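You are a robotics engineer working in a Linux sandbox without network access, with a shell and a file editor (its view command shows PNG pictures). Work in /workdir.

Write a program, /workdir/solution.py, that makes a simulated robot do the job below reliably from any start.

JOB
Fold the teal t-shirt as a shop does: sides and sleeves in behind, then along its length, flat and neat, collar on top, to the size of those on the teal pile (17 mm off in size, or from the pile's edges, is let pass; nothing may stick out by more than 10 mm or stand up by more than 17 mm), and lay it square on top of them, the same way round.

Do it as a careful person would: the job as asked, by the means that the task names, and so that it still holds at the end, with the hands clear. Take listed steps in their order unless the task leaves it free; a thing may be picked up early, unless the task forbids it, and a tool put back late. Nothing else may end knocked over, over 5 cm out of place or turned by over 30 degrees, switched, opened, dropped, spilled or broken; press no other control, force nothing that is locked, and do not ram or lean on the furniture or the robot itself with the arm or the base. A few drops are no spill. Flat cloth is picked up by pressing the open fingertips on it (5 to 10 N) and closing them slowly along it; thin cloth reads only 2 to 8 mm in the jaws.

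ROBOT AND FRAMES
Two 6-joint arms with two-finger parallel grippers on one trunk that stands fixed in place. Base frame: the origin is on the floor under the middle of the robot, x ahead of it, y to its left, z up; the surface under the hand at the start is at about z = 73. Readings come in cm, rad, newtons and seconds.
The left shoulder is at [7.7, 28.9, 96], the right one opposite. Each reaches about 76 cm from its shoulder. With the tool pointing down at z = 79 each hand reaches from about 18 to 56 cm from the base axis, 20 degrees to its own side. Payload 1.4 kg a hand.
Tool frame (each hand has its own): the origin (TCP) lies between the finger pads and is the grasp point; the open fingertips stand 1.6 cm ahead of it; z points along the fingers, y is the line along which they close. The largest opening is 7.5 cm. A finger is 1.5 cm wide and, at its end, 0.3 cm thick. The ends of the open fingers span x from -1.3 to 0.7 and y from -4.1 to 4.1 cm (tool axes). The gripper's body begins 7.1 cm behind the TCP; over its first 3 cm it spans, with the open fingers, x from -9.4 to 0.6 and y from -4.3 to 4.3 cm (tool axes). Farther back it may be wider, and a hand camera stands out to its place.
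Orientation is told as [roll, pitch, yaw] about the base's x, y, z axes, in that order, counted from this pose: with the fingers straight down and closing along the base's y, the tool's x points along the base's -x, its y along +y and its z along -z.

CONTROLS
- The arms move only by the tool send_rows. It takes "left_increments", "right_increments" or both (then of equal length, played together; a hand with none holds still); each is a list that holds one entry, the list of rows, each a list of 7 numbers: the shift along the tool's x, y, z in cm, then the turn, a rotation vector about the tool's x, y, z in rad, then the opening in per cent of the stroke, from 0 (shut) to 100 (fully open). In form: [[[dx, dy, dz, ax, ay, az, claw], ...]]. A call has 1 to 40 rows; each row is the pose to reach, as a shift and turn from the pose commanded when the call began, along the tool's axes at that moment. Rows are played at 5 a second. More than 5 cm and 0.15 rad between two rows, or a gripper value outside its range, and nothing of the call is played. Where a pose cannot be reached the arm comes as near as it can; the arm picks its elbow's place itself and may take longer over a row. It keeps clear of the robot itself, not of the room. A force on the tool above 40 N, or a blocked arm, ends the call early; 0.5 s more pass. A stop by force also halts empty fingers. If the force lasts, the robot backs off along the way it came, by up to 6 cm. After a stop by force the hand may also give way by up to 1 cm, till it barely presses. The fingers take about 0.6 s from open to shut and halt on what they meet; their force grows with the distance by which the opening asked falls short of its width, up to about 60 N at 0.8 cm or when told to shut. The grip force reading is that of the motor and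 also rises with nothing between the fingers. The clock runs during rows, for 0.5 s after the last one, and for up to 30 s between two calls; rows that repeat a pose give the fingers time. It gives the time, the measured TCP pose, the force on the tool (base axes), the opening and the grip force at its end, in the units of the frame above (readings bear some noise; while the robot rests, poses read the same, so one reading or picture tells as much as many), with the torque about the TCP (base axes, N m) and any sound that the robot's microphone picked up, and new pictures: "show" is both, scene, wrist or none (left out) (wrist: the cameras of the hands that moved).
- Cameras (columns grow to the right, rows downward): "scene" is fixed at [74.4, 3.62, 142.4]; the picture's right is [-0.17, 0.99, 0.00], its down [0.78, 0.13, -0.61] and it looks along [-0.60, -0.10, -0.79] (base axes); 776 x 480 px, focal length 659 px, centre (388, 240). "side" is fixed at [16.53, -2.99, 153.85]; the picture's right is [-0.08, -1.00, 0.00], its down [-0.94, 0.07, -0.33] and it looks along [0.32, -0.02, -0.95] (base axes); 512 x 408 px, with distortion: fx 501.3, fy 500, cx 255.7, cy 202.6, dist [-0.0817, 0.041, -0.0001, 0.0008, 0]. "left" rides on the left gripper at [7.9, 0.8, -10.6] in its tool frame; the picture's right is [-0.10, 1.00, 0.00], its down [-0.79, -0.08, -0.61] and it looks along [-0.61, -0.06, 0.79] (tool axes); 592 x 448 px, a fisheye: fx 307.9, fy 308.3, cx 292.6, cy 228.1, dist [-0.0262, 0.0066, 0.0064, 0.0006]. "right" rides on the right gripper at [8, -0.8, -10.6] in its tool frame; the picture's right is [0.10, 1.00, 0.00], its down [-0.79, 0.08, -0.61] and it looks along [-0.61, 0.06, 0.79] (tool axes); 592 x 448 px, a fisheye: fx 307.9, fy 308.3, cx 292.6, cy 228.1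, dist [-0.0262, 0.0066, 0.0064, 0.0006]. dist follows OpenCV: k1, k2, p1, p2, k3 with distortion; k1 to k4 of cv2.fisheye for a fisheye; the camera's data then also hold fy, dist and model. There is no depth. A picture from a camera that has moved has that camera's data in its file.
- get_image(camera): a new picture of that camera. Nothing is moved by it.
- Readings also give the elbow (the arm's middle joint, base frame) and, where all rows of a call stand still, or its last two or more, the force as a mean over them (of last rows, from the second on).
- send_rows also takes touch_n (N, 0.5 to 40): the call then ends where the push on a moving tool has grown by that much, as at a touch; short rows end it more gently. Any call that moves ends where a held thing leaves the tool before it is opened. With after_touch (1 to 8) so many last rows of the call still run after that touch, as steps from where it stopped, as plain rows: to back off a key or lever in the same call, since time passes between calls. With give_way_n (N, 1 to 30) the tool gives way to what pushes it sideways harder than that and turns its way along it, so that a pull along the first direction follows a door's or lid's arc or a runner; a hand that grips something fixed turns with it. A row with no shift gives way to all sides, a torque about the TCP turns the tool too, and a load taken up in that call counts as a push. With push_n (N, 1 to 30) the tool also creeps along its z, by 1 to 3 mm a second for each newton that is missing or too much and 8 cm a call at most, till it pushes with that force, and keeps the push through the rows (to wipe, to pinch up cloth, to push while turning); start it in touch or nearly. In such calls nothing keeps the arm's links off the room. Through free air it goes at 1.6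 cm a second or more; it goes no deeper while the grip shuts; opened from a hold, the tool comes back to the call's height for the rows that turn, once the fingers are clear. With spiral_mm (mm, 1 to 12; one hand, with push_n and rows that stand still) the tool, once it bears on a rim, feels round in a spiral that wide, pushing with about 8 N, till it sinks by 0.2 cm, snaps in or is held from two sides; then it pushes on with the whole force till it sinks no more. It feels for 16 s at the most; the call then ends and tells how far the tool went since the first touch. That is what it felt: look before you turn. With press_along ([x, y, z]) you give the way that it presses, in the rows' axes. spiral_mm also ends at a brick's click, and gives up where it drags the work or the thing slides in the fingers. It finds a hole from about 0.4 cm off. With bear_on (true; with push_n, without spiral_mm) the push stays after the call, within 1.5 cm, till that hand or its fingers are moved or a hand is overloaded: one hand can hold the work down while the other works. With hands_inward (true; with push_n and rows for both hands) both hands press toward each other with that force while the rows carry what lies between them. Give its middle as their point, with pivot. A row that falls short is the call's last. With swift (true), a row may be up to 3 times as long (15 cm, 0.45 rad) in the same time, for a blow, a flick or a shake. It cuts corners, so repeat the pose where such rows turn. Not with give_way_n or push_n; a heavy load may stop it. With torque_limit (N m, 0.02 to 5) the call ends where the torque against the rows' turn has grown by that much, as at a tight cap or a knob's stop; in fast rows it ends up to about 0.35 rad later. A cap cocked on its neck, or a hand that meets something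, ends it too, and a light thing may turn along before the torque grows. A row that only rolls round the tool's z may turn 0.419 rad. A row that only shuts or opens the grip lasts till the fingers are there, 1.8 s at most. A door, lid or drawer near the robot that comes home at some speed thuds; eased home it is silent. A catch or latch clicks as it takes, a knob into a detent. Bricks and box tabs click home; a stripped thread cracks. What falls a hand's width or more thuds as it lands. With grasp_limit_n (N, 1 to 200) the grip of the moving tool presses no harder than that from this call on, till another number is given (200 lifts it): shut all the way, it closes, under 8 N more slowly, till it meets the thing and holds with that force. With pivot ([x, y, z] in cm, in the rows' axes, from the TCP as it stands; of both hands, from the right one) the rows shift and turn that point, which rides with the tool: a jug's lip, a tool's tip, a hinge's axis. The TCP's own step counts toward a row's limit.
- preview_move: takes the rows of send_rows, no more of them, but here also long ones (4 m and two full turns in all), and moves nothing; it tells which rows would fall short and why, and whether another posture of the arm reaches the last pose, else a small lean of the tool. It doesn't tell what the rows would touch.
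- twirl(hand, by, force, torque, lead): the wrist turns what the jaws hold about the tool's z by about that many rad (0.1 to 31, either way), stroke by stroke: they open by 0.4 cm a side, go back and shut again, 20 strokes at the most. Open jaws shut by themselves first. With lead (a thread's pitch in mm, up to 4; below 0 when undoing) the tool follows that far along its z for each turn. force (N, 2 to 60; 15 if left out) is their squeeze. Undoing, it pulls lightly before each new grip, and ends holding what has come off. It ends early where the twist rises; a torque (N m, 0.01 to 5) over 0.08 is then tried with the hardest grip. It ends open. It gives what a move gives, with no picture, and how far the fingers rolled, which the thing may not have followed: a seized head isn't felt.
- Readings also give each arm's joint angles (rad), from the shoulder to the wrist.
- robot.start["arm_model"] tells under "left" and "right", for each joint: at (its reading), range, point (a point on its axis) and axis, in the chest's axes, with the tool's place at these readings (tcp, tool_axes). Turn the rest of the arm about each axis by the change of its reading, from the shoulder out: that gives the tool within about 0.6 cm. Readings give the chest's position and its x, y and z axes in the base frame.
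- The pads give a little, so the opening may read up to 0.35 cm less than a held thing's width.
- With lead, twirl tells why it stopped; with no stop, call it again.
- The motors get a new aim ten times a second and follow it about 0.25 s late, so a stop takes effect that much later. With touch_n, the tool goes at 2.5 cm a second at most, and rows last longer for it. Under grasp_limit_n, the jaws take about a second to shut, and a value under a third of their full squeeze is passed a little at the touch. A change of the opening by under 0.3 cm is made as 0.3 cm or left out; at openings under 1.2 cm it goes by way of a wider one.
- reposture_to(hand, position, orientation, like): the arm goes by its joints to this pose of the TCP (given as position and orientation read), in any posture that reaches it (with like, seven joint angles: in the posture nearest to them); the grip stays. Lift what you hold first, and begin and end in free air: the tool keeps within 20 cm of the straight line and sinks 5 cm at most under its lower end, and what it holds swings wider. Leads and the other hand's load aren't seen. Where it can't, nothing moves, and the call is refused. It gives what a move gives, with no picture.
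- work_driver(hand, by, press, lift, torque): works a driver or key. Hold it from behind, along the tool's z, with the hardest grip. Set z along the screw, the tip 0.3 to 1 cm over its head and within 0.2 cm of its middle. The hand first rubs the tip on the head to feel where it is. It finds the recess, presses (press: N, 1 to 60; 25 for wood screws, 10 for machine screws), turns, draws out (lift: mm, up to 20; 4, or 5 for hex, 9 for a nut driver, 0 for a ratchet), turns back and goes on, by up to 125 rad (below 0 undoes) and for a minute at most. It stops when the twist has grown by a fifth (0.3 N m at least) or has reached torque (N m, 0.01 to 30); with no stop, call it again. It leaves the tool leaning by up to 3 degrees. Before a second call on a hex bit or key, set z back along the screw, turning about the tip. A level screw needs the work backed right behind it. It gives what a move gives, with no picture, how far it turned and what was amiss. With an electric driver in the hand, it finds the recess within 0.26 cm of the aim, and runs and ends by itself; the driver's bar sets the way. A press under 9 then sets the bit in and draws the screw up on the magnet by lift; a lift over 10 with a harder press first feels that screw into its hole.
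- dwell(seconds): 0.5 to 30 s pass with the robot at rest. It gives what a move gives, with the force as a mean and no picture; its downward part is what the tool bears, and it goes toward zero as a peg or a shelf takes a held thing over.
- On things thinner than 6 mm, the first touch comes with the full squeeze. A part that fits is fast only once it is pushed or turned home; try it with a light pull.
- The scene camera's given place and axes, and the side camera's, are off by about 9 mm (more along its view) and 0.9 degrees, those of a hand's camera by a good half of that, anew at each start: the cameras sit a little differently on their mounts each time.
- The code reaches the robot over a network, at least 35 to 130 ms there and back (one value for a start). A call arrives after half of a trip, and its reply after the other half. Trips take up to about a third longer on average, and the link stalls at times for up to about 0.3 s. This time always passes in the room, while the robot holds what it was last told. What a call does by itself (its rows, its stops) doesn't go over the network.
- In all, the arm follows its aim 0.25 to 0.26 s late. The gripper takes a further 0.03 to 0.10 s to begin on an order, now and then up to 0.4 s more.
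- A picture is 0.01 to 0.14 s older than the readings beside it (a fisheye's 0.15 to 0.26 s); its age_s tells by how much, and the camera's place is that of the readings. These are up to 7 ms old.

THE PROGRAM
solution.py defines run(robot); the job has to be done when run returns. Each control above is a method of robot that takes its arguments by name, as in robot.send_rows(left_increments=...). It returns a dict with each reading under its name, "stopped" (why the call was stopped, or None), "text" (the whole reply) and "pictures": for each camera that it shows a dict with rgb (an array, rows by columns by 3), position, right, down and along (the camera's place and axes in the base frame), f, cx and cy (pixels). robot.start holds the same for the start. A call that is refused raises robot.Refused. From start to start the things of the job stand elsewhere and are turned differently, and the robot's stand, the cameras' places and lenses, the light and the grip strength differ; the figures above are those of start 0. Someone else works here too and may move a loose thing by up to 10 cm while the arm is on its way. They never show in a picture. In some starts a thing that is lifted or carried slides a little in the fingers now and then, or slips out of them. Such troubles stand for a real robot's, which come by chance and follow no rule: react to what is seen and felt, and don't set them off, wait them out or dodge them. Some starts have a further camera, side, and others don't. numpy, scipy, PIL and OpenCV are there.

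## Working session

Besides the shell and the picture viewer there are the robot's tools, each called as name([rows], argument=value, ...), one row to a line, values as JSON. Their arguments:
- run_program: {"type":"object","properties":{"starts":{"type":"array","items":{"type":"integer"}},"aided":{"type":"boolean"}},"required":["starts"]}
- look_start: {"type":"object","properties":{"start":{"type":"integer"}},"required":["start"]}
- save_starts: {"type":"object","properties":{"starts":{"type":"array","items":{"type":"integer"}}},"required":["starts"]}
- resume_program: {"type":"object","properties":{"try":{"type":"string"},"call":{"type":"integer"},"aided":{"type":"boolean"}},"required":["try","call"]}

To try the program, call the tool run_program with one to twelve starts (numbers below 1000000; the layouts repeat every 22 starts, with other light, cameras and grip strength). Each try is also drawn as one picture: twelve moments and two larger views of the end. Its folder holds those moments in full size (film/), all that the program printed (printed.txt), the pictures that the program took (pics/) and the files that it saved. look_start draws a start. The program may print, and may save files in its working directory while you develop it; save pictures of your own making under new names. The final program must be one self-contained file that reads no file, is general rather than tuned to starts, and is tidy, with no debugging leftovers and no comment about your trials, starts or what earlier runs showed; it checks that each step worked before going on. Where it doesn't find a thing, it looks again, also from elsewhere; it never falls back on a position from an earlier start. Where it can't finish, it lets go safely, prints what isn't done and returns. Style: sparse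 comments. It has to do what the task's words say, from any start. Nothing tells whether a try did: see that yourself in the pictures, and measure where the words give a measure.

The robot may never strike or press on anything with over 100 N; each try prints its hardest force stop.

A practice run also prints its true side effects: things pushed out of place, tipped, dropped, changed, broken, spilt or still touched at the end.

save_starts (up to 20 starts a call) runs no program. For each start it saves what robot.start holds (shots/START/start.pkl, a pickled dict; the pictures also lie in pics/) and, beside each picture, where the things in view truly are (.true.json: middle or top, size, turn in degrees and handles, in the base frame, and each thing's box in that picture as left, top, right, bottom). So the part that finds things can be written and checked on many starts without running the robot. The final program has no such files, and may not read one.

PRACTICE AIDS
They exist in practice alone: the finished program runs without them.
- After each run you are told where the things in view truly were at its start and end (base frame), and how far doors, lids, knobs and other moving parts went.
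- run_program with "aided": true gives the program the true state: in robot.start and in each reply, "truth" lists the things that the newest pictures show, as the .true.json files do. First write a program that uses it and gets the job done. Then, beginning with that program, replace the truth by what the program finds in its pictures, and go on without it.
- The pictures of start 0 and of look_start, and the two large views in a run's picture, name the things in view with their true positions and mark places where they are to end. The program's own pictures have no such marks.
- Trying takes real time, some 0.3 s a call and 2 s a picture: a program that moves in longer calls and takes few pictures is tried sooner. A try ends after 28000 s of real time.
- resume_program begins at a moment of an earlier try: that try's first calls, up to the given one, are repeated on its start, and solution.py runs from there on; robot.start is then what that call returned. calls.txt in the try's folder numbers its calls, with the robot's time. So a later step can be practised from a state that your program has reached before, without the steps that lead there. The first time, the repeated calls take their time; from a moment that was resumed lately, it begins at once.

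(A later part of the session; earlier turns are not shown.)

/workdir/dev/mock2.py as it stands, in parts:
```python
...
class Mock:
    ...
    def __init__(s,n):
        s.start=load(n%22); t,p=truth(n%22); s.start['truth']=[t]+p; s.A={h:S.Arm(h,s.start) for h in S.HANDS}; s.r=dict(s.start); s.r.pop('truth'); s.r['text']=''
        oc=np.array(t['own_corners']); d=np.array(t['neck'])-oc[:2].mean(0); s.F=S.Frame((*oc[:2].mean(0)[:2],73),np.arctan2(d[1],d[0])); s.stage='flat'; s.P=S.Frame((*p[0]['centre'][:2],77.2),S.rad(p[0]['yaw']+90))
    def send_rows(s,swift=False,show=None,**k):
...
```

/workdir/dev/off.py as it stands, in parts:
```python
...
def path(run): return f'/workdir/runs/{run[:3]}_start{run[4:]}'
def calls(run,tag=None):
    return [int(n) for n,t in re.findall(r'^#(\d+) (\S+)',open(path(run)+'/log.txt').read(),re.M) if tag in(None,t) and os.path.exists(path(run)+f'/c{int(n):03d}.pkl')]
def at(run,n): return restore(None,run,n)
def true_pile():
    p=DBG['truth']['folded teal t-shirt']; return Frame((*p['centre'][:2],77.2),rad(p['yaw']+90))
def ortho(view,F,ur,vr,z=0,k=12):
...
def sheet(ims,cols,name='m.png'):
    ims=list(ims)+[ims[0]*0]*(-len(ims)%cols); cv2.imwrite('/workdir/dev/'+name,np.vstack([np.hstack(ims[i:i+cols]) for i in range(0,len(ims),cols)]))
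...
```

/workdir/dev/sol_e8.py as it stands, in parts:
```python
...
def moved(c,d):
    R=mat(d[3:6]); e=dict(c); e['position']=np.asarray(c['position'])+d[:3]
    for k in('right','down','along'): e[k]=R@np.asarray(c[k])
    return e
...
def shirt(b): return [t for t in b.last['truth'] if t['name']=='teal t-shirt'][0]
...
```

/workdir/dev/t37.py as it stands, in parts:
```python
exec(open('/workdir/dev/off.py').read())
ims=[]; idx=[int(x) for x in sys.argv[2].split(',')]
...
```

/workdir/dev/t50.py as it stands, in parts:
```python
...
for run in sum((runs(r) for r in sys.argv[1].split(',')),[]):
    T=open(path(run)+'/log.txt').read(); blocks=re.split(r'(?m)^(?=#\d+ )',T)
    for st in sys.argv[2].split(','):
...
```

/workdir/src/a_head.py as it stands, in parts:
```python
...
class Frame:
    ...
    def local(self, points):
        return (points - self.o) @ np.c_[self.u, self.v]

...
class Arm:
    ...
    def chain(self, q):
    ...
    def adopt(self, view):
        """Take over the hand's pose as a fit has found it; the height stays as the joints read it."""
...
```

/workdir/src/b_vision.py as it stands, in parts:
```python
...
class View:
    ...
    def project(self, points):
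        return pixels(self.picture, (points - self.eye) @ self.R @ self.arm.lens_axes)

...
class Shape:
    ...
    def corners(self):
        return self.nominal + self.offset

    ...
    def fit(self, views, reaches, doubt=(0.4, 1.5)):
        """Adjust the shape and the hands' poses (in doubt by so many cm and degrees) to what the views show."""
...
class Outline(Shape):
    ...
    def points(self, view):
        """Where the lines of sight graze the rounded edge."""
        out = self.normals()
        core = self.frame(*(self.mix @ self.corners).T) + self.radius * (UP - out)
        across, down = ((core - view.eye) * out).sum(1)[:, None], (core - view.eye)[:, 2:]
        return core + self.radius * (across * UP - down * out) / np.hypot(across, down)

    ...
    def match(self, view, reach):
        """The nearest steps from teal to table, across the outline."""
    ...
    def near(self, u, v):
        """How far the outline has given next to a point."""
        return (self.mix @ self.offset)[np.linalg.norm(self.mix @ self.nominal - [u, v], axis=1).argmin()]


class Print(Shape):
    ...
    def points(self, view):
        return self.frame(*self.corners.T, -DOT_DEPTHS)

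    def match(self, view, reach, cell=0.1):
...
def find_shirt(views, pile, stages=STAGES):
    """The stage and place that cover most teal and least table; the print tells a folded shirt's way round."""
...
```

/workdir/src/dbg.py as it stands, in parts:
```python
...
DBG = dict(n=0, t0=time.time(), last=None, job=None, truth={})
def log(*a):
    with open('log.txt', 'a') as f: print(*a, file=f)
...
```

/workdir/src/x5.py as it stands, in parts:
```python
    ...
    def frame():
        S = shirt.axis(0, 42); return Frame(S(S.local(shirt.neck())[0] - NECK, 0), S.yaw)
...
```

View /workdir/dev/m.png

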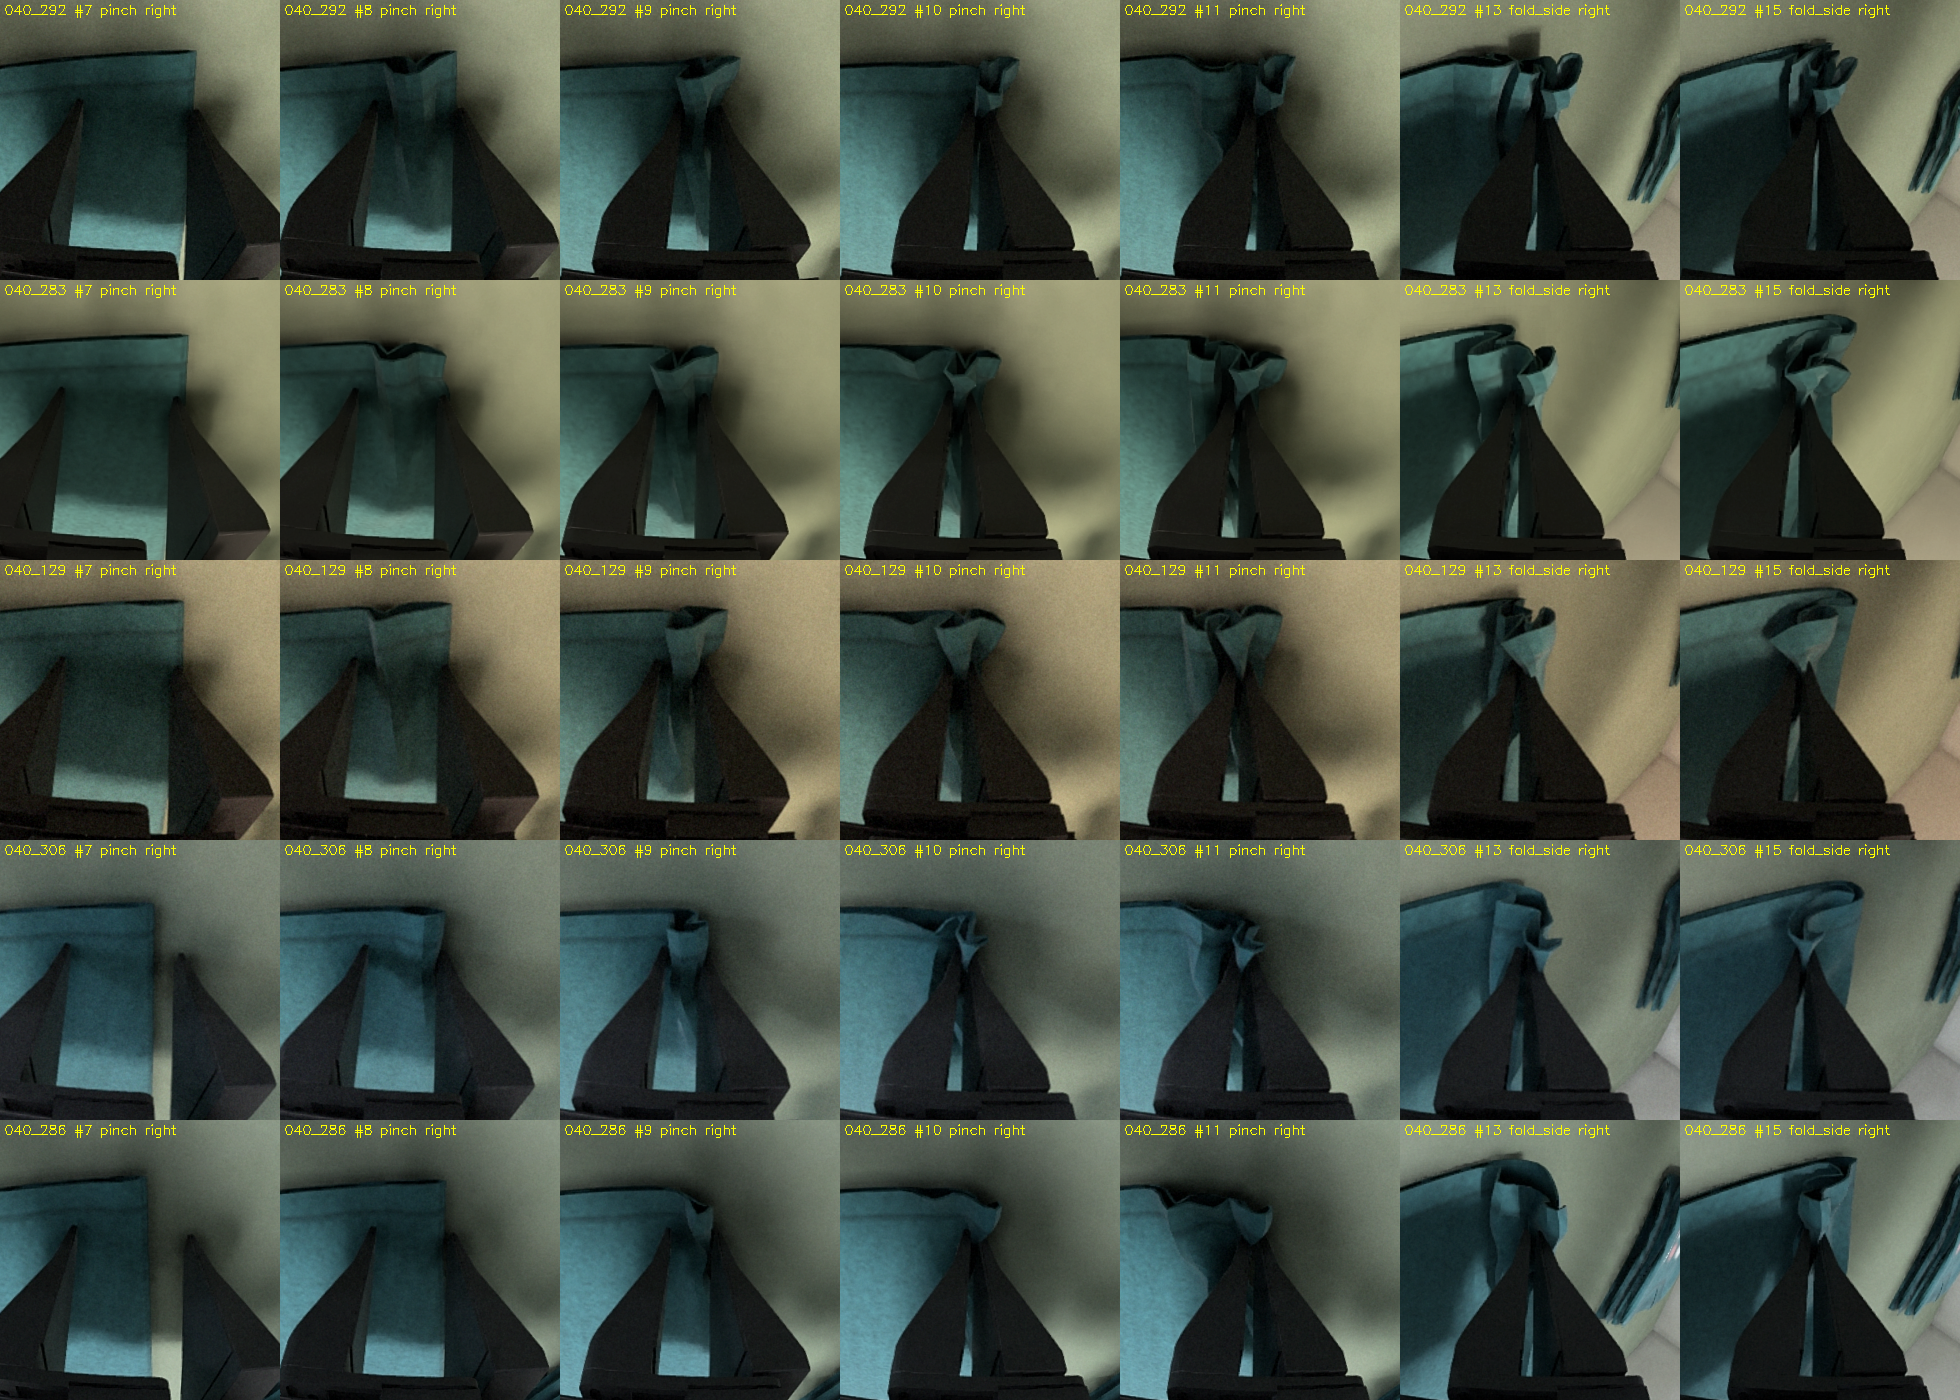

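```bash
cd /workdir && cat > dev/t57.py <<'E'
exec(open('/workdir/dev/off.py').read())
ims=[]
for run in sum((runs(r) for r in sys.argv[1].split(',')),[]):
    T=open(path(run)+'/log.txt').read(); blocks=re.split(r'(?m)^(?=#\d+ )',T)
    n=[int(b.split()[0][1:]) for b in blocks if 'FIT aim flat' in b][0]
    J=at(run,n-1); home=J.views; P=J.pile; shirt=find_shirt(home,P,['flat']).fit(home,(40,30,15,8,4,3),(0.2,0.7))
    J=at(run,n); views=J.views; t=DBG['truth']['teal t-shirt']
    v=[x for x in views if x.arm is J.hands['right']][0]
    def draw(v,tag):
        im=v.picture['rgb'][...,::-1]; im=np.clip(im*(170/np.percentile(im,90)),0,255).astype(np.uint8); im=cv2.resize(im,None,fx=2,fy=2,interpolation=cv2.INTER_CUBIC)
        for p in v.project(shirt.points(v)): cv2.circle(im,tuple((2*p+0.5).round().astype(int)),2,(255,0,255),-1)
        for y in (-1,1): cv2.circle(im,tuple((2*v.project(v.tip+v.R@[0,y*(v.arm.gap/2+0.17),0])+0.5).round().astype(int)),3,(0,255,255),-1)
        im=im[:700,250:950].copy(); cv2.putText(im,run+' '+tag,(4,20),0,0.6,(0,255,255),1); return cv2.resize(im,(480,480),interpolation=cv2.INTER_AREA)
    ims.append(draw(v,'before'))
    shirt.fit(home+views,(30,15,8,4,3),(0.3,1.2)); ims.append(draw(v,'after %.2f'%v.agreement))
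    print(run,'moved',v.moved[:3],np.degrees(v.moved[3:]).round(1),'tip',v.tip,'corner',shirt.frame(*shirt.corners[2]),'true',t['own_corners'][1],'age',v.picture.get('age_s'))
    J=at(run,n+1); v=[x for x in J.views if x.arm is J.hands['right']][0]; ims.append(draw(v,'pressed')); 
    s2=copy.deepcopy(shirt); s2.fit(home+[v],(30,15,8,4,3),(0.5,2.5)); print('      pressed moved',v.moved[:3],np.degrees(v.moved[3:]).round(1),'%.2f'%v.agreement)
sheet(ims,3)
E
python3 dev/t57.py 040_292,040_283,040_306
```

```text
040_292 moved [ 0.55 -0.43  0.27] [-1.   0.9  0.1] tip [30.81 14.22 75.97] corner [27.23 16.07 73.  ] true [27.4, 15.6, 73.2] age 0.209
      pressed moved [ 0.17 -1.02  0.01] [ 0.1 -0.5  0. ] 0.80
040_283 moved [ 0.6  -0.5   0.16] [-1.   1.4  0.8] tip [30.3  14.47 76.41] corner [26.48 16.07 73.  ] true [26.4, 15.7, 73.2] age 0.218
      pressed moved [ 0.38 -0.76  0.07] [-0.4 -0.3  0.6] 0.58
040_306 moved [ 0.37 -0.65  0.15] [-0.   0.4  0.9] tip [30.29 14.49 76.07] corner [27.04 16.69 73.  ] true [26.9, 16.4, 73.3] age 0.227
      pressed moved [ 0.06 -0.34  0.3 ] [-0.5  0.2 -0.3] 0.78
```

View /workdir/dev/m.png

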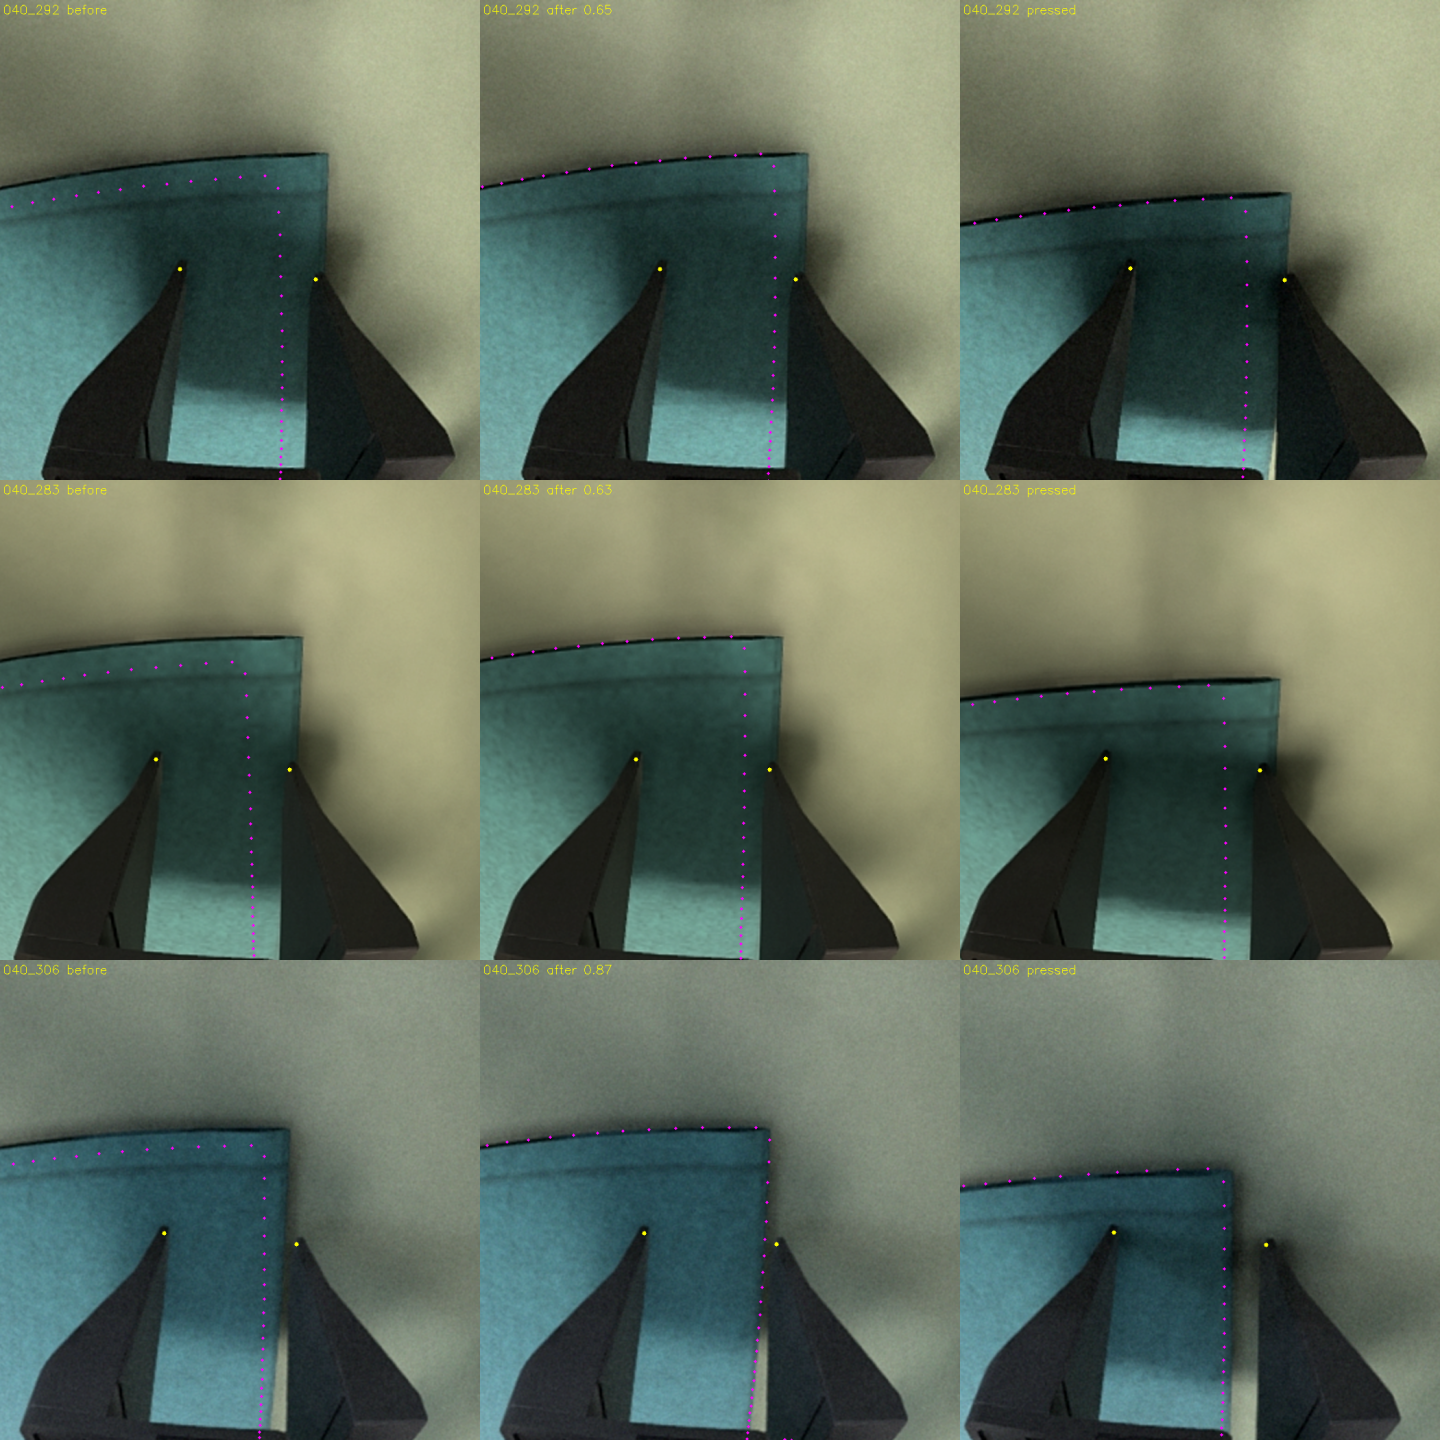

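```bash
cd /workdir && cat > dev/t58.py <<'E'
exec(open('/workdir/dev/off.py').read())
VAR=[((30,15,8,4,3),(0.3,1.2)),((50,30,15,8,4,3),(0.3,1.2)),((50,30,15,8,4,3),(0.6,1.5)),((60,40,25,15,8,4,3),(0.8,1.5))]
for run in sum((runs(r) for r in sys.argv[1].split(',')),[]):
  T=open(path(run)+'/log.txt').read(); blocks=re.split(r'(?m)^(?=#\d+ )',T)
  for stage in sys.argv[2].split(','):
    ns=[int(b.split()[0][1:]) for b in blocks if 'FIT aim '+stage in b]
    if not ns: continue
    n=ns[0]; out=[]
    J=at(run,n-1); home0=J.views; P=J.pile; shirt0=find_shirt(home0,P,[stage]).fit(home0,(40,30,15,8,4,3),(0.2,0.7))
    J=at(run,n); views0=J.views
    for reaches,doubt in VAR:
        home,views=[copy.copy(v) for v in home0],[copy.copy(v) for v in views0]; shirt=copy.deepcopy(shirt0)
        shirt.fit(home+views,reaches,doubt); s=''
        for v,v0 in zip(views,views0):
            idx,seen,across=shirt.match(v,60); pts=shirt.points(v)[idx]; miss=((v.project(pts)-seen)*across).sum(1); near=np.linalg.norm((pts-v.tip)[:,:2],axis=1)<6
            A=copy.copy(v.arm); A.adopt(v); rel_=shirt.frame.local(A.chain(v.q)[0]+A.shift); u,vv=rel_; d=shirt.near(u,vv)
            s+=' %5.1f %5.1f %d/%-2d'%(*(rel_-d),(np.abs(miss[near])>8).sum(),near.sum())
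        out.append(s)
    print(run.ljust(7),stage,'|'.join(out),flush=True)
E
(timeout 560 python3 dev/t58.py 039 flat,half,strip > /tmp/a.txt &  timeout 560 python3 dev/t58.py 038 flat,half,strip > /tmp/b.txt; wait); cat /tmp/a.txt /tmp/b.txt | sort -k2,2 -s
```

```text
038_2   flat   33.1  23.5 0/14   3.1  14.4 0/8 |  33.1  23.5 0/13   3.1  14.4 0/7 |  33.1  23.5 0/15   3.1  14.3 0/7 |  33.1  23.5 0/15   3.1  14.3 0/8 
038_2   half   32.5 -23.2 0/15   3.8 -15.5 0/16|  32.5 -23.2 0/15   3.8 -15.5 0/16|  32.5 -23.2 0/14   3.8 -15.6 0/15|  32.5 -23.1 0/14   3.7 -15.6 0/16
038_2   strip   39.7   9.3 0/5   39.2 -10.0 0/9 |  39.7   9.4 0/5   39.2 -10.0 0/9 |  39.8   9.2 1/5   39.2 -10.0 0/10|  39.9   9.2 1/7   39.1 -10.1 0/8 
039_72  flat   32.4  23.5 0/15   3.7  14.4 5/12|  32.4  23.5 0/15   3.6  13.1 0/13|  32.4  23.5 0/15   3.5  13.1 0/13|  32.4  23.5 0/15   3.6  13.1 0/13
039_77  flat   32.1  22.8 0/15   2.2  14.8 0/8 |  32.1  22.8 0/15   2.2  14.8 0/8 |  32.1  22.8 0/16   2.1  14.8 0/8 |  32.1  22.8 0/14   2.1  14.8 0/8 
039_72  half   31.6 -23.6 0/13   2.5 -16.9 0/11|  31.6 -23.6 0/13   2.5 -16.9 0/11|  31.6 -23.6 0/13   2.3 -17.0 0/12|  31.6 -23.6 0/13   2.3 -17.0 0/12
039_77  half   32.7 -23.6 0/16   3.6 -14.4 0/9 |  32.7 -23.6 0/16   3.6 -14.4 0/9 |  32.7 -23.7 0/15   3.5 -14.4 0/9 |  32.7 -23.7 0/15   3.5 -14.4 0/9 
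039_72  strip   40.2   8.4 0/8   38.4 -10.6 0/12|  40.2   8.5 0/9   38.4 -10.6 0/12|  40.3   8.4 0/8   38.5 -10.7 0/11|  40.6   7.7 0/8   38.4 -10.7 0/12
039_77  strip   38.2   9.9 0/4   39.4  -9.9 0/10|  38.3   9.9 0/4   39.3  -9.9 0/11|  38.2   9.9 0/4   39.4  -9.8 0/10|  38.2   9.8 0/4   39.4  -9.8 0/9 
039_124 flat   32.6  23.7 0/15   2.8  14.5 0/10|  32.6  23.7 0/15   2.8  14.5 0/10|  32.7  23.7 0/15   2.7  14.5 0/10|  32.7  23.7 0/14   2.8  14.5 0/10
039_128 flat   32.3  23.1 0/15   3.8  14.7 0/14|  32.3  23.1 0/15   3.8  14.7 0/14|  32.3  23.1 0/15   3.8  14.7 0/14|  32.3  23.1 0/15   3.8  14.7 0/14
039_129 flat   33.0  23.6 0/14   4.2  14.7 6/12|  33.0  23.6 0/14   4.2  14.7 6/12|  33.0  23.6 0/15   4.0  13.5 0/13|  33.0  23.6 0/15   4.0  13.5 0/13
039_272 flat   32.7  23.2 0/16   3.4  15.3 0/8 |  32.7  23.2 0/15   3.4  15.3 0/8 |  32.7  23.2 0/16   3.4  15.3 0/7 |  32.7  23.2 0/15   3.4  15.3 0/8 
039_283 flat   33.1  23.4 0/15   3.9  14.7 6/12|  33.1  23.4 0/15   3.9  14.8 6/12|  33.1  23.4 0/15   3.8  13.5 0/13|  33.1  23.4 0/14   3.8  13.5 0/13
039_286 flat   32.3  23.0 0/15   3.1  13.5 0/10|  32.3  23.0 0/15   3.1  13.5 0/10|  32.3  23.0 0/15   3.1  13.5 0/9 |  32.3  23.0 0/15   3.1  13.5 0/10
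039_290 flat   32.7  23.8 0/14   4.1  13.7 0/13|  32.7  23.8 0/14   4.1  13.7 0/13|  32.7  23.8 0/13   4.1  13.6 0/13|  32.7  23.8 0/14   4.1  13.6 0/13
039_292 flat   32.8  23.2 0/14   3.7  14.7 5/12|  32.8  23.2 0/14   3.7  14.7 5/12|  32.8  23.2 0/14   3.5  13.3 1/14|  32.8  23.2 0/14   3.5  13.3 1/14
039_295 flat   33.0  23.3 0/14   3.6  14.5 0/16|  33.0  23.3 0/14   3.6  14.4 0/16|  33.0  23.3 0/15   3.6  14.5 0/15|  33.0  23.3 0/15   3.6  14.4 0/15
039_296 flat   32.5  23.5 0/15   4.0  14.1 0/14|  32.5  23.5 0/14   4.0  14.1 0/14|  32.5  23.5 0/15   4.0  14.1 0/14|  32.5  23.5 0/15   4.0  14.0 0/14
038_128 flat   32.1  22.8 0/16   3.7  15.1 0/16|  32.1  22.8 0/16   3.7  15.1 0/16|  32.1  22.8 0/16   3.6  15.1 0/16|  32.1  22.8 0/15   3.6  15.1 0/16
038_129 flat   32.9  23.8 0/13   4.2  14.7 6/12|  32.9  23.8 0/12   4.2  14.7 6/12|  32.9  23.8 0/13   4.0  13.5 0/13|  32.9  23.8 0/14   4.0  13.5 0/12
038_272 flat   32.8  23.2 0/16   3.3  15.5 0/11|  32.7  23.2 0/16   3.3  15.5 0/11|  32.8  23.2 0/16   3.3  15.5 0/10|  32.8  23.2 0/16   3.4  15.4 0/10
038_286 flat   32.3  22.9 0/15   3.3  13.8 0/8 |  32.3  22.9 0/15   3.3  13.8 0/8 |  32.3  22.9 0/15   3.3  13.7 0/9 |  32.3  22.9 0/15   3.3  13.7 0/9 
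038_289 flat   32.8  23.2 0/16   2.7  15.7 0/9 |  32.8  23.2 0/16   2.8  15.7 0/9 |  32.8  23.2 0/15   2.8  15.7 0/9 |  32.8  23.2 0/15   2.8  15.7 0/9 
038_290 flat   32.8  23.6 0/15   4.2  14.6 6/12|  32.8  23.6 0/15   4.1  13.5 0/13|  32.8  23.6 0/14   4.1  13.5 0/13|  32.8  23.7 0/14   4.1  13.5 0/14
038_292 flat   32.6  23.2 0/15   3.7  14.7 5/12|  32.6  23.2 0/15   3.6  13.4 0/13|  32.6  23.2 0/15   3.6  13.4 0/13|  32.6  23.2 0/16   3.6  13.4 0/13
038_295 flat   33.2  23.3 0/15   3.6  14.0 0/13|  33.2  23.3 0/14   3.6  14.0 0/13|  33.2  23.3 0/15   3.6  13.9 0/13|  33.2  23.3 0/15   3.6  13.9 0/13
038_296 flat   32.8  23.4 0/15   4.0  14.4 0/13|  32.8  23.4 0/15   4.0  14.4 0/13|  32.9  23.4 0/15   4.0  14.3 0/13|  32.9  23.4 0/15   4.0  14.3 0/13
038_297 flat   31.9  22.7 0/15   2.4  14.9 0/8 |  31.9  22.7 0/15   2.3  14.9 0/8 |  31.9  22.7 0/15   2.3  14.9 0/8 |  31.9  22.7 0/15   2.3  14.9 0/8 
038_306 flat   33.0  23.3 0/13   3.5  14.5 0/15|  33.0  23.3 0/13   3.5  14.5 0/15|  33.0  23.3 0/13   3.5  14.4 0/15|  33.0  23.3 0/13   3.5  14.4 0/15
039_124 half   32.4 -23.3 0/13   3.5 -14.6 0/16|  32.4 -23.3 0/13   3.5 -14.6 0/16|  32.4 -23.3 0/13   3.5 -14.6 0/16|  32.4 -23.3 0/13   3.5 -14.6 0/16
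039_128 half   33.3 -23.5 0/15   4.1 -15.2 5/11|  33.2 -23.5 0/14   4.0 -13.7 0/12|  33.3 -23.5 0/15   3.9 -13.8 0/13|  33.3 -23.5 0/15   3.9 -13.8 0/13
039_129 half   32.1 -23.8 0/13   2.8 -15.0 0/14|  32.1 -23.8 0/13   2.8 -15.0 0/14|  32.1 -23.8 0/13   2.7 -15.0 0/13|  32.1 -23.8 0/13   2.7 -15.0 0/13
039_272 half   33.1 -23.8 0/15   3.4 -14.9 0/16|  33.1 -23.8 0/15   3.4 -14.9 0/16|  33.1 -23.8 0/15   3.3 -14.9 0/16|  33.1 -23.8 0/14   3.3 -14.9 0/16
039_283 half   32.5 -24.3 0/14   2.8 -15.2 0/15|  32.5 -24.3 0/14   2.8 -15.2 0/16|  32.5 -24.3 0/13   2.6 -15.3 0/15|  32.5 -24.3 0/13   2.6 -15.3 0/15
039_286 half   32.3 -23.7 0/15   3.2 -15.2 0/15|  32.3 -23.7 0/15   3.2 -15.2 0/15|  32.2 -23.7 0/15   3.2 -15.3 0/15|  32.2 -23.7 0/15   3.1 -15.3 0/15
039_290 half   32.6 -23.7 0/15   3.1 -14.9 0/16|  32.6 -23.7 0/15   3.1 -14.9 0/16|  32.7 -23.7 0/15   3.0 -14.9 0/16|  32.7 -23.7 0/15   3.0 -14.9 0/16
039_292 half   32.0 -23.5 0/13   2.7 -17.1 0/13|  32.0 -23.5 0/13   2.6 -17.1 0/13|  32.0 -23.5 0/14   2.4 -17.1 0/13|  32.0 -23.5 0/13   2.4 -17.1 0/13
039_295 half   33.3 -23.9 0/14   3.2 -17.3 0/14|  33.3 -23.9 0/14   3.2 -17.3 0/14|  33.3 -23.9 0/14   3.1 -17.3 0/14|  33.3 -23.9 0/14   3.1 -17.3 0/14
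039_296 half   32.4 -23.9 0/15   3.3 -14.7 0/17|  32.4 -23.9 0/15   3.3 -14.7 0/17|  32.5 -23.9 0/15   3.2 -14.8 0/16|  32.5 -23.9 0/15   3.2 -14.8 0/15
038_128 half   32.9 -23.6 0/15   4.0 -15.0 5/9 |  32.9 -23.6 0/15   3.9 -13.7 0/11|  32.9 -23.6 0/15   3.9 -13.7 0/11|  32.9 -23.6 0/15   3.9 -13.7 0/11
038_129 half   32.5 -23.8 0/13   2.7 -15.2 0/11|  32.5 -23.8 0/14   2.7 -15.2 0/11|  32.5 -23.8 0/14   2.7 -15.3 0/11|  32.5 -23.8 0/14   2.7 -15.3 0/11
038_272 half   33.0 -24.0 0/14   3.2 -14.5 0/13|  33.0 -24.1 0/14   3.2 -14.5 0/13|  33.0 -24.0 0/13   3.1 -14.6 0/14|  33.0 -24.1 0/13   3.1 -14.6 0/14
038_286 half   32.6 -23.9 0/14   3.2 -15.5 0/16|  32.6 -23.9 0/15   3.2 -15.5 0/16|  32.6 -23.9 0/14   3.1 -15.6 0/16|  32.6 -23.9 0/13   3.1 -15.6 0/16
038_289 half   32.9 -22.9 0/16   3.3 -14.3 0/13|  32.9 -22.9 0/16   3.3 -14.3 0/13|  32.9 -22.9 0/15   3.3 -14.4 0/12|  32.9 -22.9 0/15   3.2 -14.4 0/12
038_290 half   32.3 -23.7 0/15   3.1 -14.6 0/16|  32.3 -23.7 0/15   3.1 -14.6 0/16|  32.3 -23.7 0/15   3.1 -14.6 0/16|  32.4 -23.7 0/15   3.0 -14.6 0/16
038_292 half   32.4 -23.6 0/13   2.8 -17.0 0/10|  32.4 -23.6 0/13   2.8 -17.0 0/10|  32.4 -23.7 0/14   2.5 -17.0 0/13|  32.4 -23.7 0/14   2.5 -17.0 0/13
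038_295 half   32.9 -23.9 0/13   4.3 -17.4 0/13|  32.9 -23.9 0/13   4.3 -17.4 0/13|  33.0 -23.9 0/12   4.3 -17.4 0/12|  33.0 -23.9 0/12   4.3 -17.4 0/12
038_296 half   32.4 -23.7 0/16   3.4 -14.1 0/14|  32.4 -23.7 0/16   3.4 -14.1 0/14|  32.4 -23.7 0/16   3.4 -14.1 0/14|  32.4 -23.7 0/15   3.4 -14.0 0/14
038_297 half   32.7 -23.6 0/15   3.7 -14.5 0/16|  32.7 -23.7 0/15   3.7 -14.5 0/16|  32.7 -23.7 0/14   3.7 -14.6 0/17|  32.7 -23.7 0/14   3.6 -14.6 0/17
038_306 half   32.4 -23.9 0/12   2.8 -14.9 0/14|  32.4 -23.9 0/13   2.8 -14.9 0/14|  32.4 -23.9 0/13   2.7 -14.9 0/13|  32.4 -23.9 0/14   2.7 -14.9 0/13
039_124 strip   39.9  10.5 0/8   39.8  -9.3 0/10|  39.7  10.5 0/8   39.8  -9.2 0/10|  39.9  10.5 0/9   39.9  -9.3 0/11|  39.7  10.5 0/8   39.8  -9.3 0/10
039_128 strip   39.3  10.0 0/3   40.0  -9.9 0/8 |  39.2  10.1 0/3   40.0  -9.9 0/7 |  39.5  10.1 0/3   40.4  -9.5 2/8 |  39.5  10.0 0/4   40.4  -9.7 0/7 
039_129 strip   39.7   9.7 0/4   38.9 -11.4 0/10|  39.7   9.5 0/4   38.9 -11.4 0/7 |  39.8   9.4 0/4   39.0 -11.4 1/9 |  39.7   9.4 0/5   39.0 -11.4 2/11
039_272 strip   38.9  10.0 1/6   39.5 -10.2 0/13|  39.0  10.1 1/8   39.5 -10.2 0/13|  39.0  10.0 1/8   39.5 -10.2 0/13|  38.9  10.2 1/7   39.6 -10.1 0/13
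039_283 strip   40.2   9.0 0/5   38.6 -11.2 0/11|  40.1   9.1 0/5   38.8 -11.1 0/11|  40.0   8.9 0/4   38.9 -11.2 0/12|  39.9   8.8 0/4   39.0 -11.2 0/12
039_286 strip   39.5   9.8 0/10  38.9 -11.0 0/12|  39.5   9.8 0/10  38.8 -11.0 0/11|  39.5   9.8 0/8   38.8 -11.1 0/11|  39.9   9.7 0/10  38.8 -11.1 0/11
039_290 strip   39.6  10.1 0/5   39.3 -10.7 0/11|  39.6  10.1 0/5   39.4 -10.6 0/10|  39.7  10.0 0/5   39.4 -10.6 0/10|  39.6  10.0 0/5   39.3 -10.8 0/9 
039_292 strip   41.7   6.5 0/11  37.7 -10.8 0/5 |  41.8   6.6 0/10  37.7 -10.8 0/4 |  41.9   6.5 0/11  37.7 -10.9 0/5 |  41.9   6.6 0/11  37.7 -10.9 0/5 
039_295 strip   39.7   9.5 0/8   39.3  -9.9 0/7 |  39.8   9.4 0/11  39.3  -9.9 0/9 |  39.8   9.4 0/8   39.3  -9.9 0/9 |  39.8   9.4 0/10  39.3  -9.9 0/8 
039_296 strip   39.5   9.9 0/5   39.8 -10.5 0/12|  39.7   9.5 0/5   39.8 -10.4 0/12|  39.4  10.0 0/4   39.8 -10.5 0/12|  39.4  10.1 0/5   39.8 -10.5 0/11
038_128 strip   39.5   9.6 0/4   40.4  -9.9 0/11|  39.5   9.5 0/4   40.4  -9.9 0/10|  39.6   9.4 0/4   39.8  -9.9 0/10|  39.7   9.3 0/5   40.5 -10.0 0/10
038_129 strip   40.1   9.2 0/7   38.7 -11.4 0/8 |  40.1   9.2 0/7   38.7 -11.3 0/8 |  40.2   9.0 0/7   38.8 -11.4 0/7 |  40.3   8.9 1/8   38.8 -11.5 0/6 
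038_272 strip   39.6   9.9 1/5   40.2  -9.4 0/8 |  39.6  10.0 1/4   40.2  -9.4 0/8 |  39.6  10.0 1/5   40.3  -9.3 0/7 |  39.7  10.0 1/5   40.2  -9.3 0/9 
038_286 strip   39.5   9.7 0/8   39.5 -10.9 0/12|  39.2   9.8 0/8   39.5 -11.0 0/11|  39.2   9.8 0/7   39.5 -11.0 0/12|  39.3   9.8 0/9   39.5 -11.0 0/11
038_289 strip   39.1   9.8 0/6   39.7  -9.3 0/14|  39.1  10.1 0/5   39.8  -9.2 0/13|  39.2   9.4 0/5   40.0  -9.2 0/15|  39.2   9.5 0/5   39.9  -9.2 0/14
038_290 strip   40.3   9.4 0/5   38.8 -10.6 0/12|  40.3   9.4 0/5   38.7 -10.6 0/12|  40.3   9.2 0/6   38.8 -10.6 0/11|  40.3   9.2 0/6   38.8 -10.6 0/12
038_292 strip   40.2   8.3 0/9   38.1 -10.4 0/6 |  40.3   8.3 0/11  38.1 -10.4 0/5 |  40.4   8.3 0/9   38.2 -10.0 1/5 |  40.3   8.3 0/11  38.3 -10.0 1/6 
038_295 strip   40.1   9.0 0/8   39.3 -10.1 0/9 |  40.1   9.0 0/9   39.3 -10.1 0/9 |  40.1   9.0 0/8   39.4 -10.1 0/9 |  40.1   9.0 0/8   39.4 -10.1 0/9 
038_296 strip   38.9  10.3 0/7   39.6 -10.9 0/10|  39.0  10.2 0/5   39.5 -10.9 0/10|  38.9  10.4 0/7   39.6 -10.9 0/11|  38.8  10.5 0/7   39.6 -11.0 0/8 
038_297 strip   38.4   9.5 0/3   39.2  -9.9 0/13|  38.6   9.5 0/4   39.2  -9.9 0/13|  38.4   9.3 0/3   39.2  -9.8 0/13|  38.4   9.3 1/4   39.3  -9.9 0/13
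038_306 strip   39.6   9.1 0/4   39.6 -10.6 0/12|  39.5   9.2 0/4   39.6 -10.6 0/11|  39.6   9.0 0/4   39.6 -10.7 0/13|  39.6   8.9 0/4   39.7 -10.7 0/12
```

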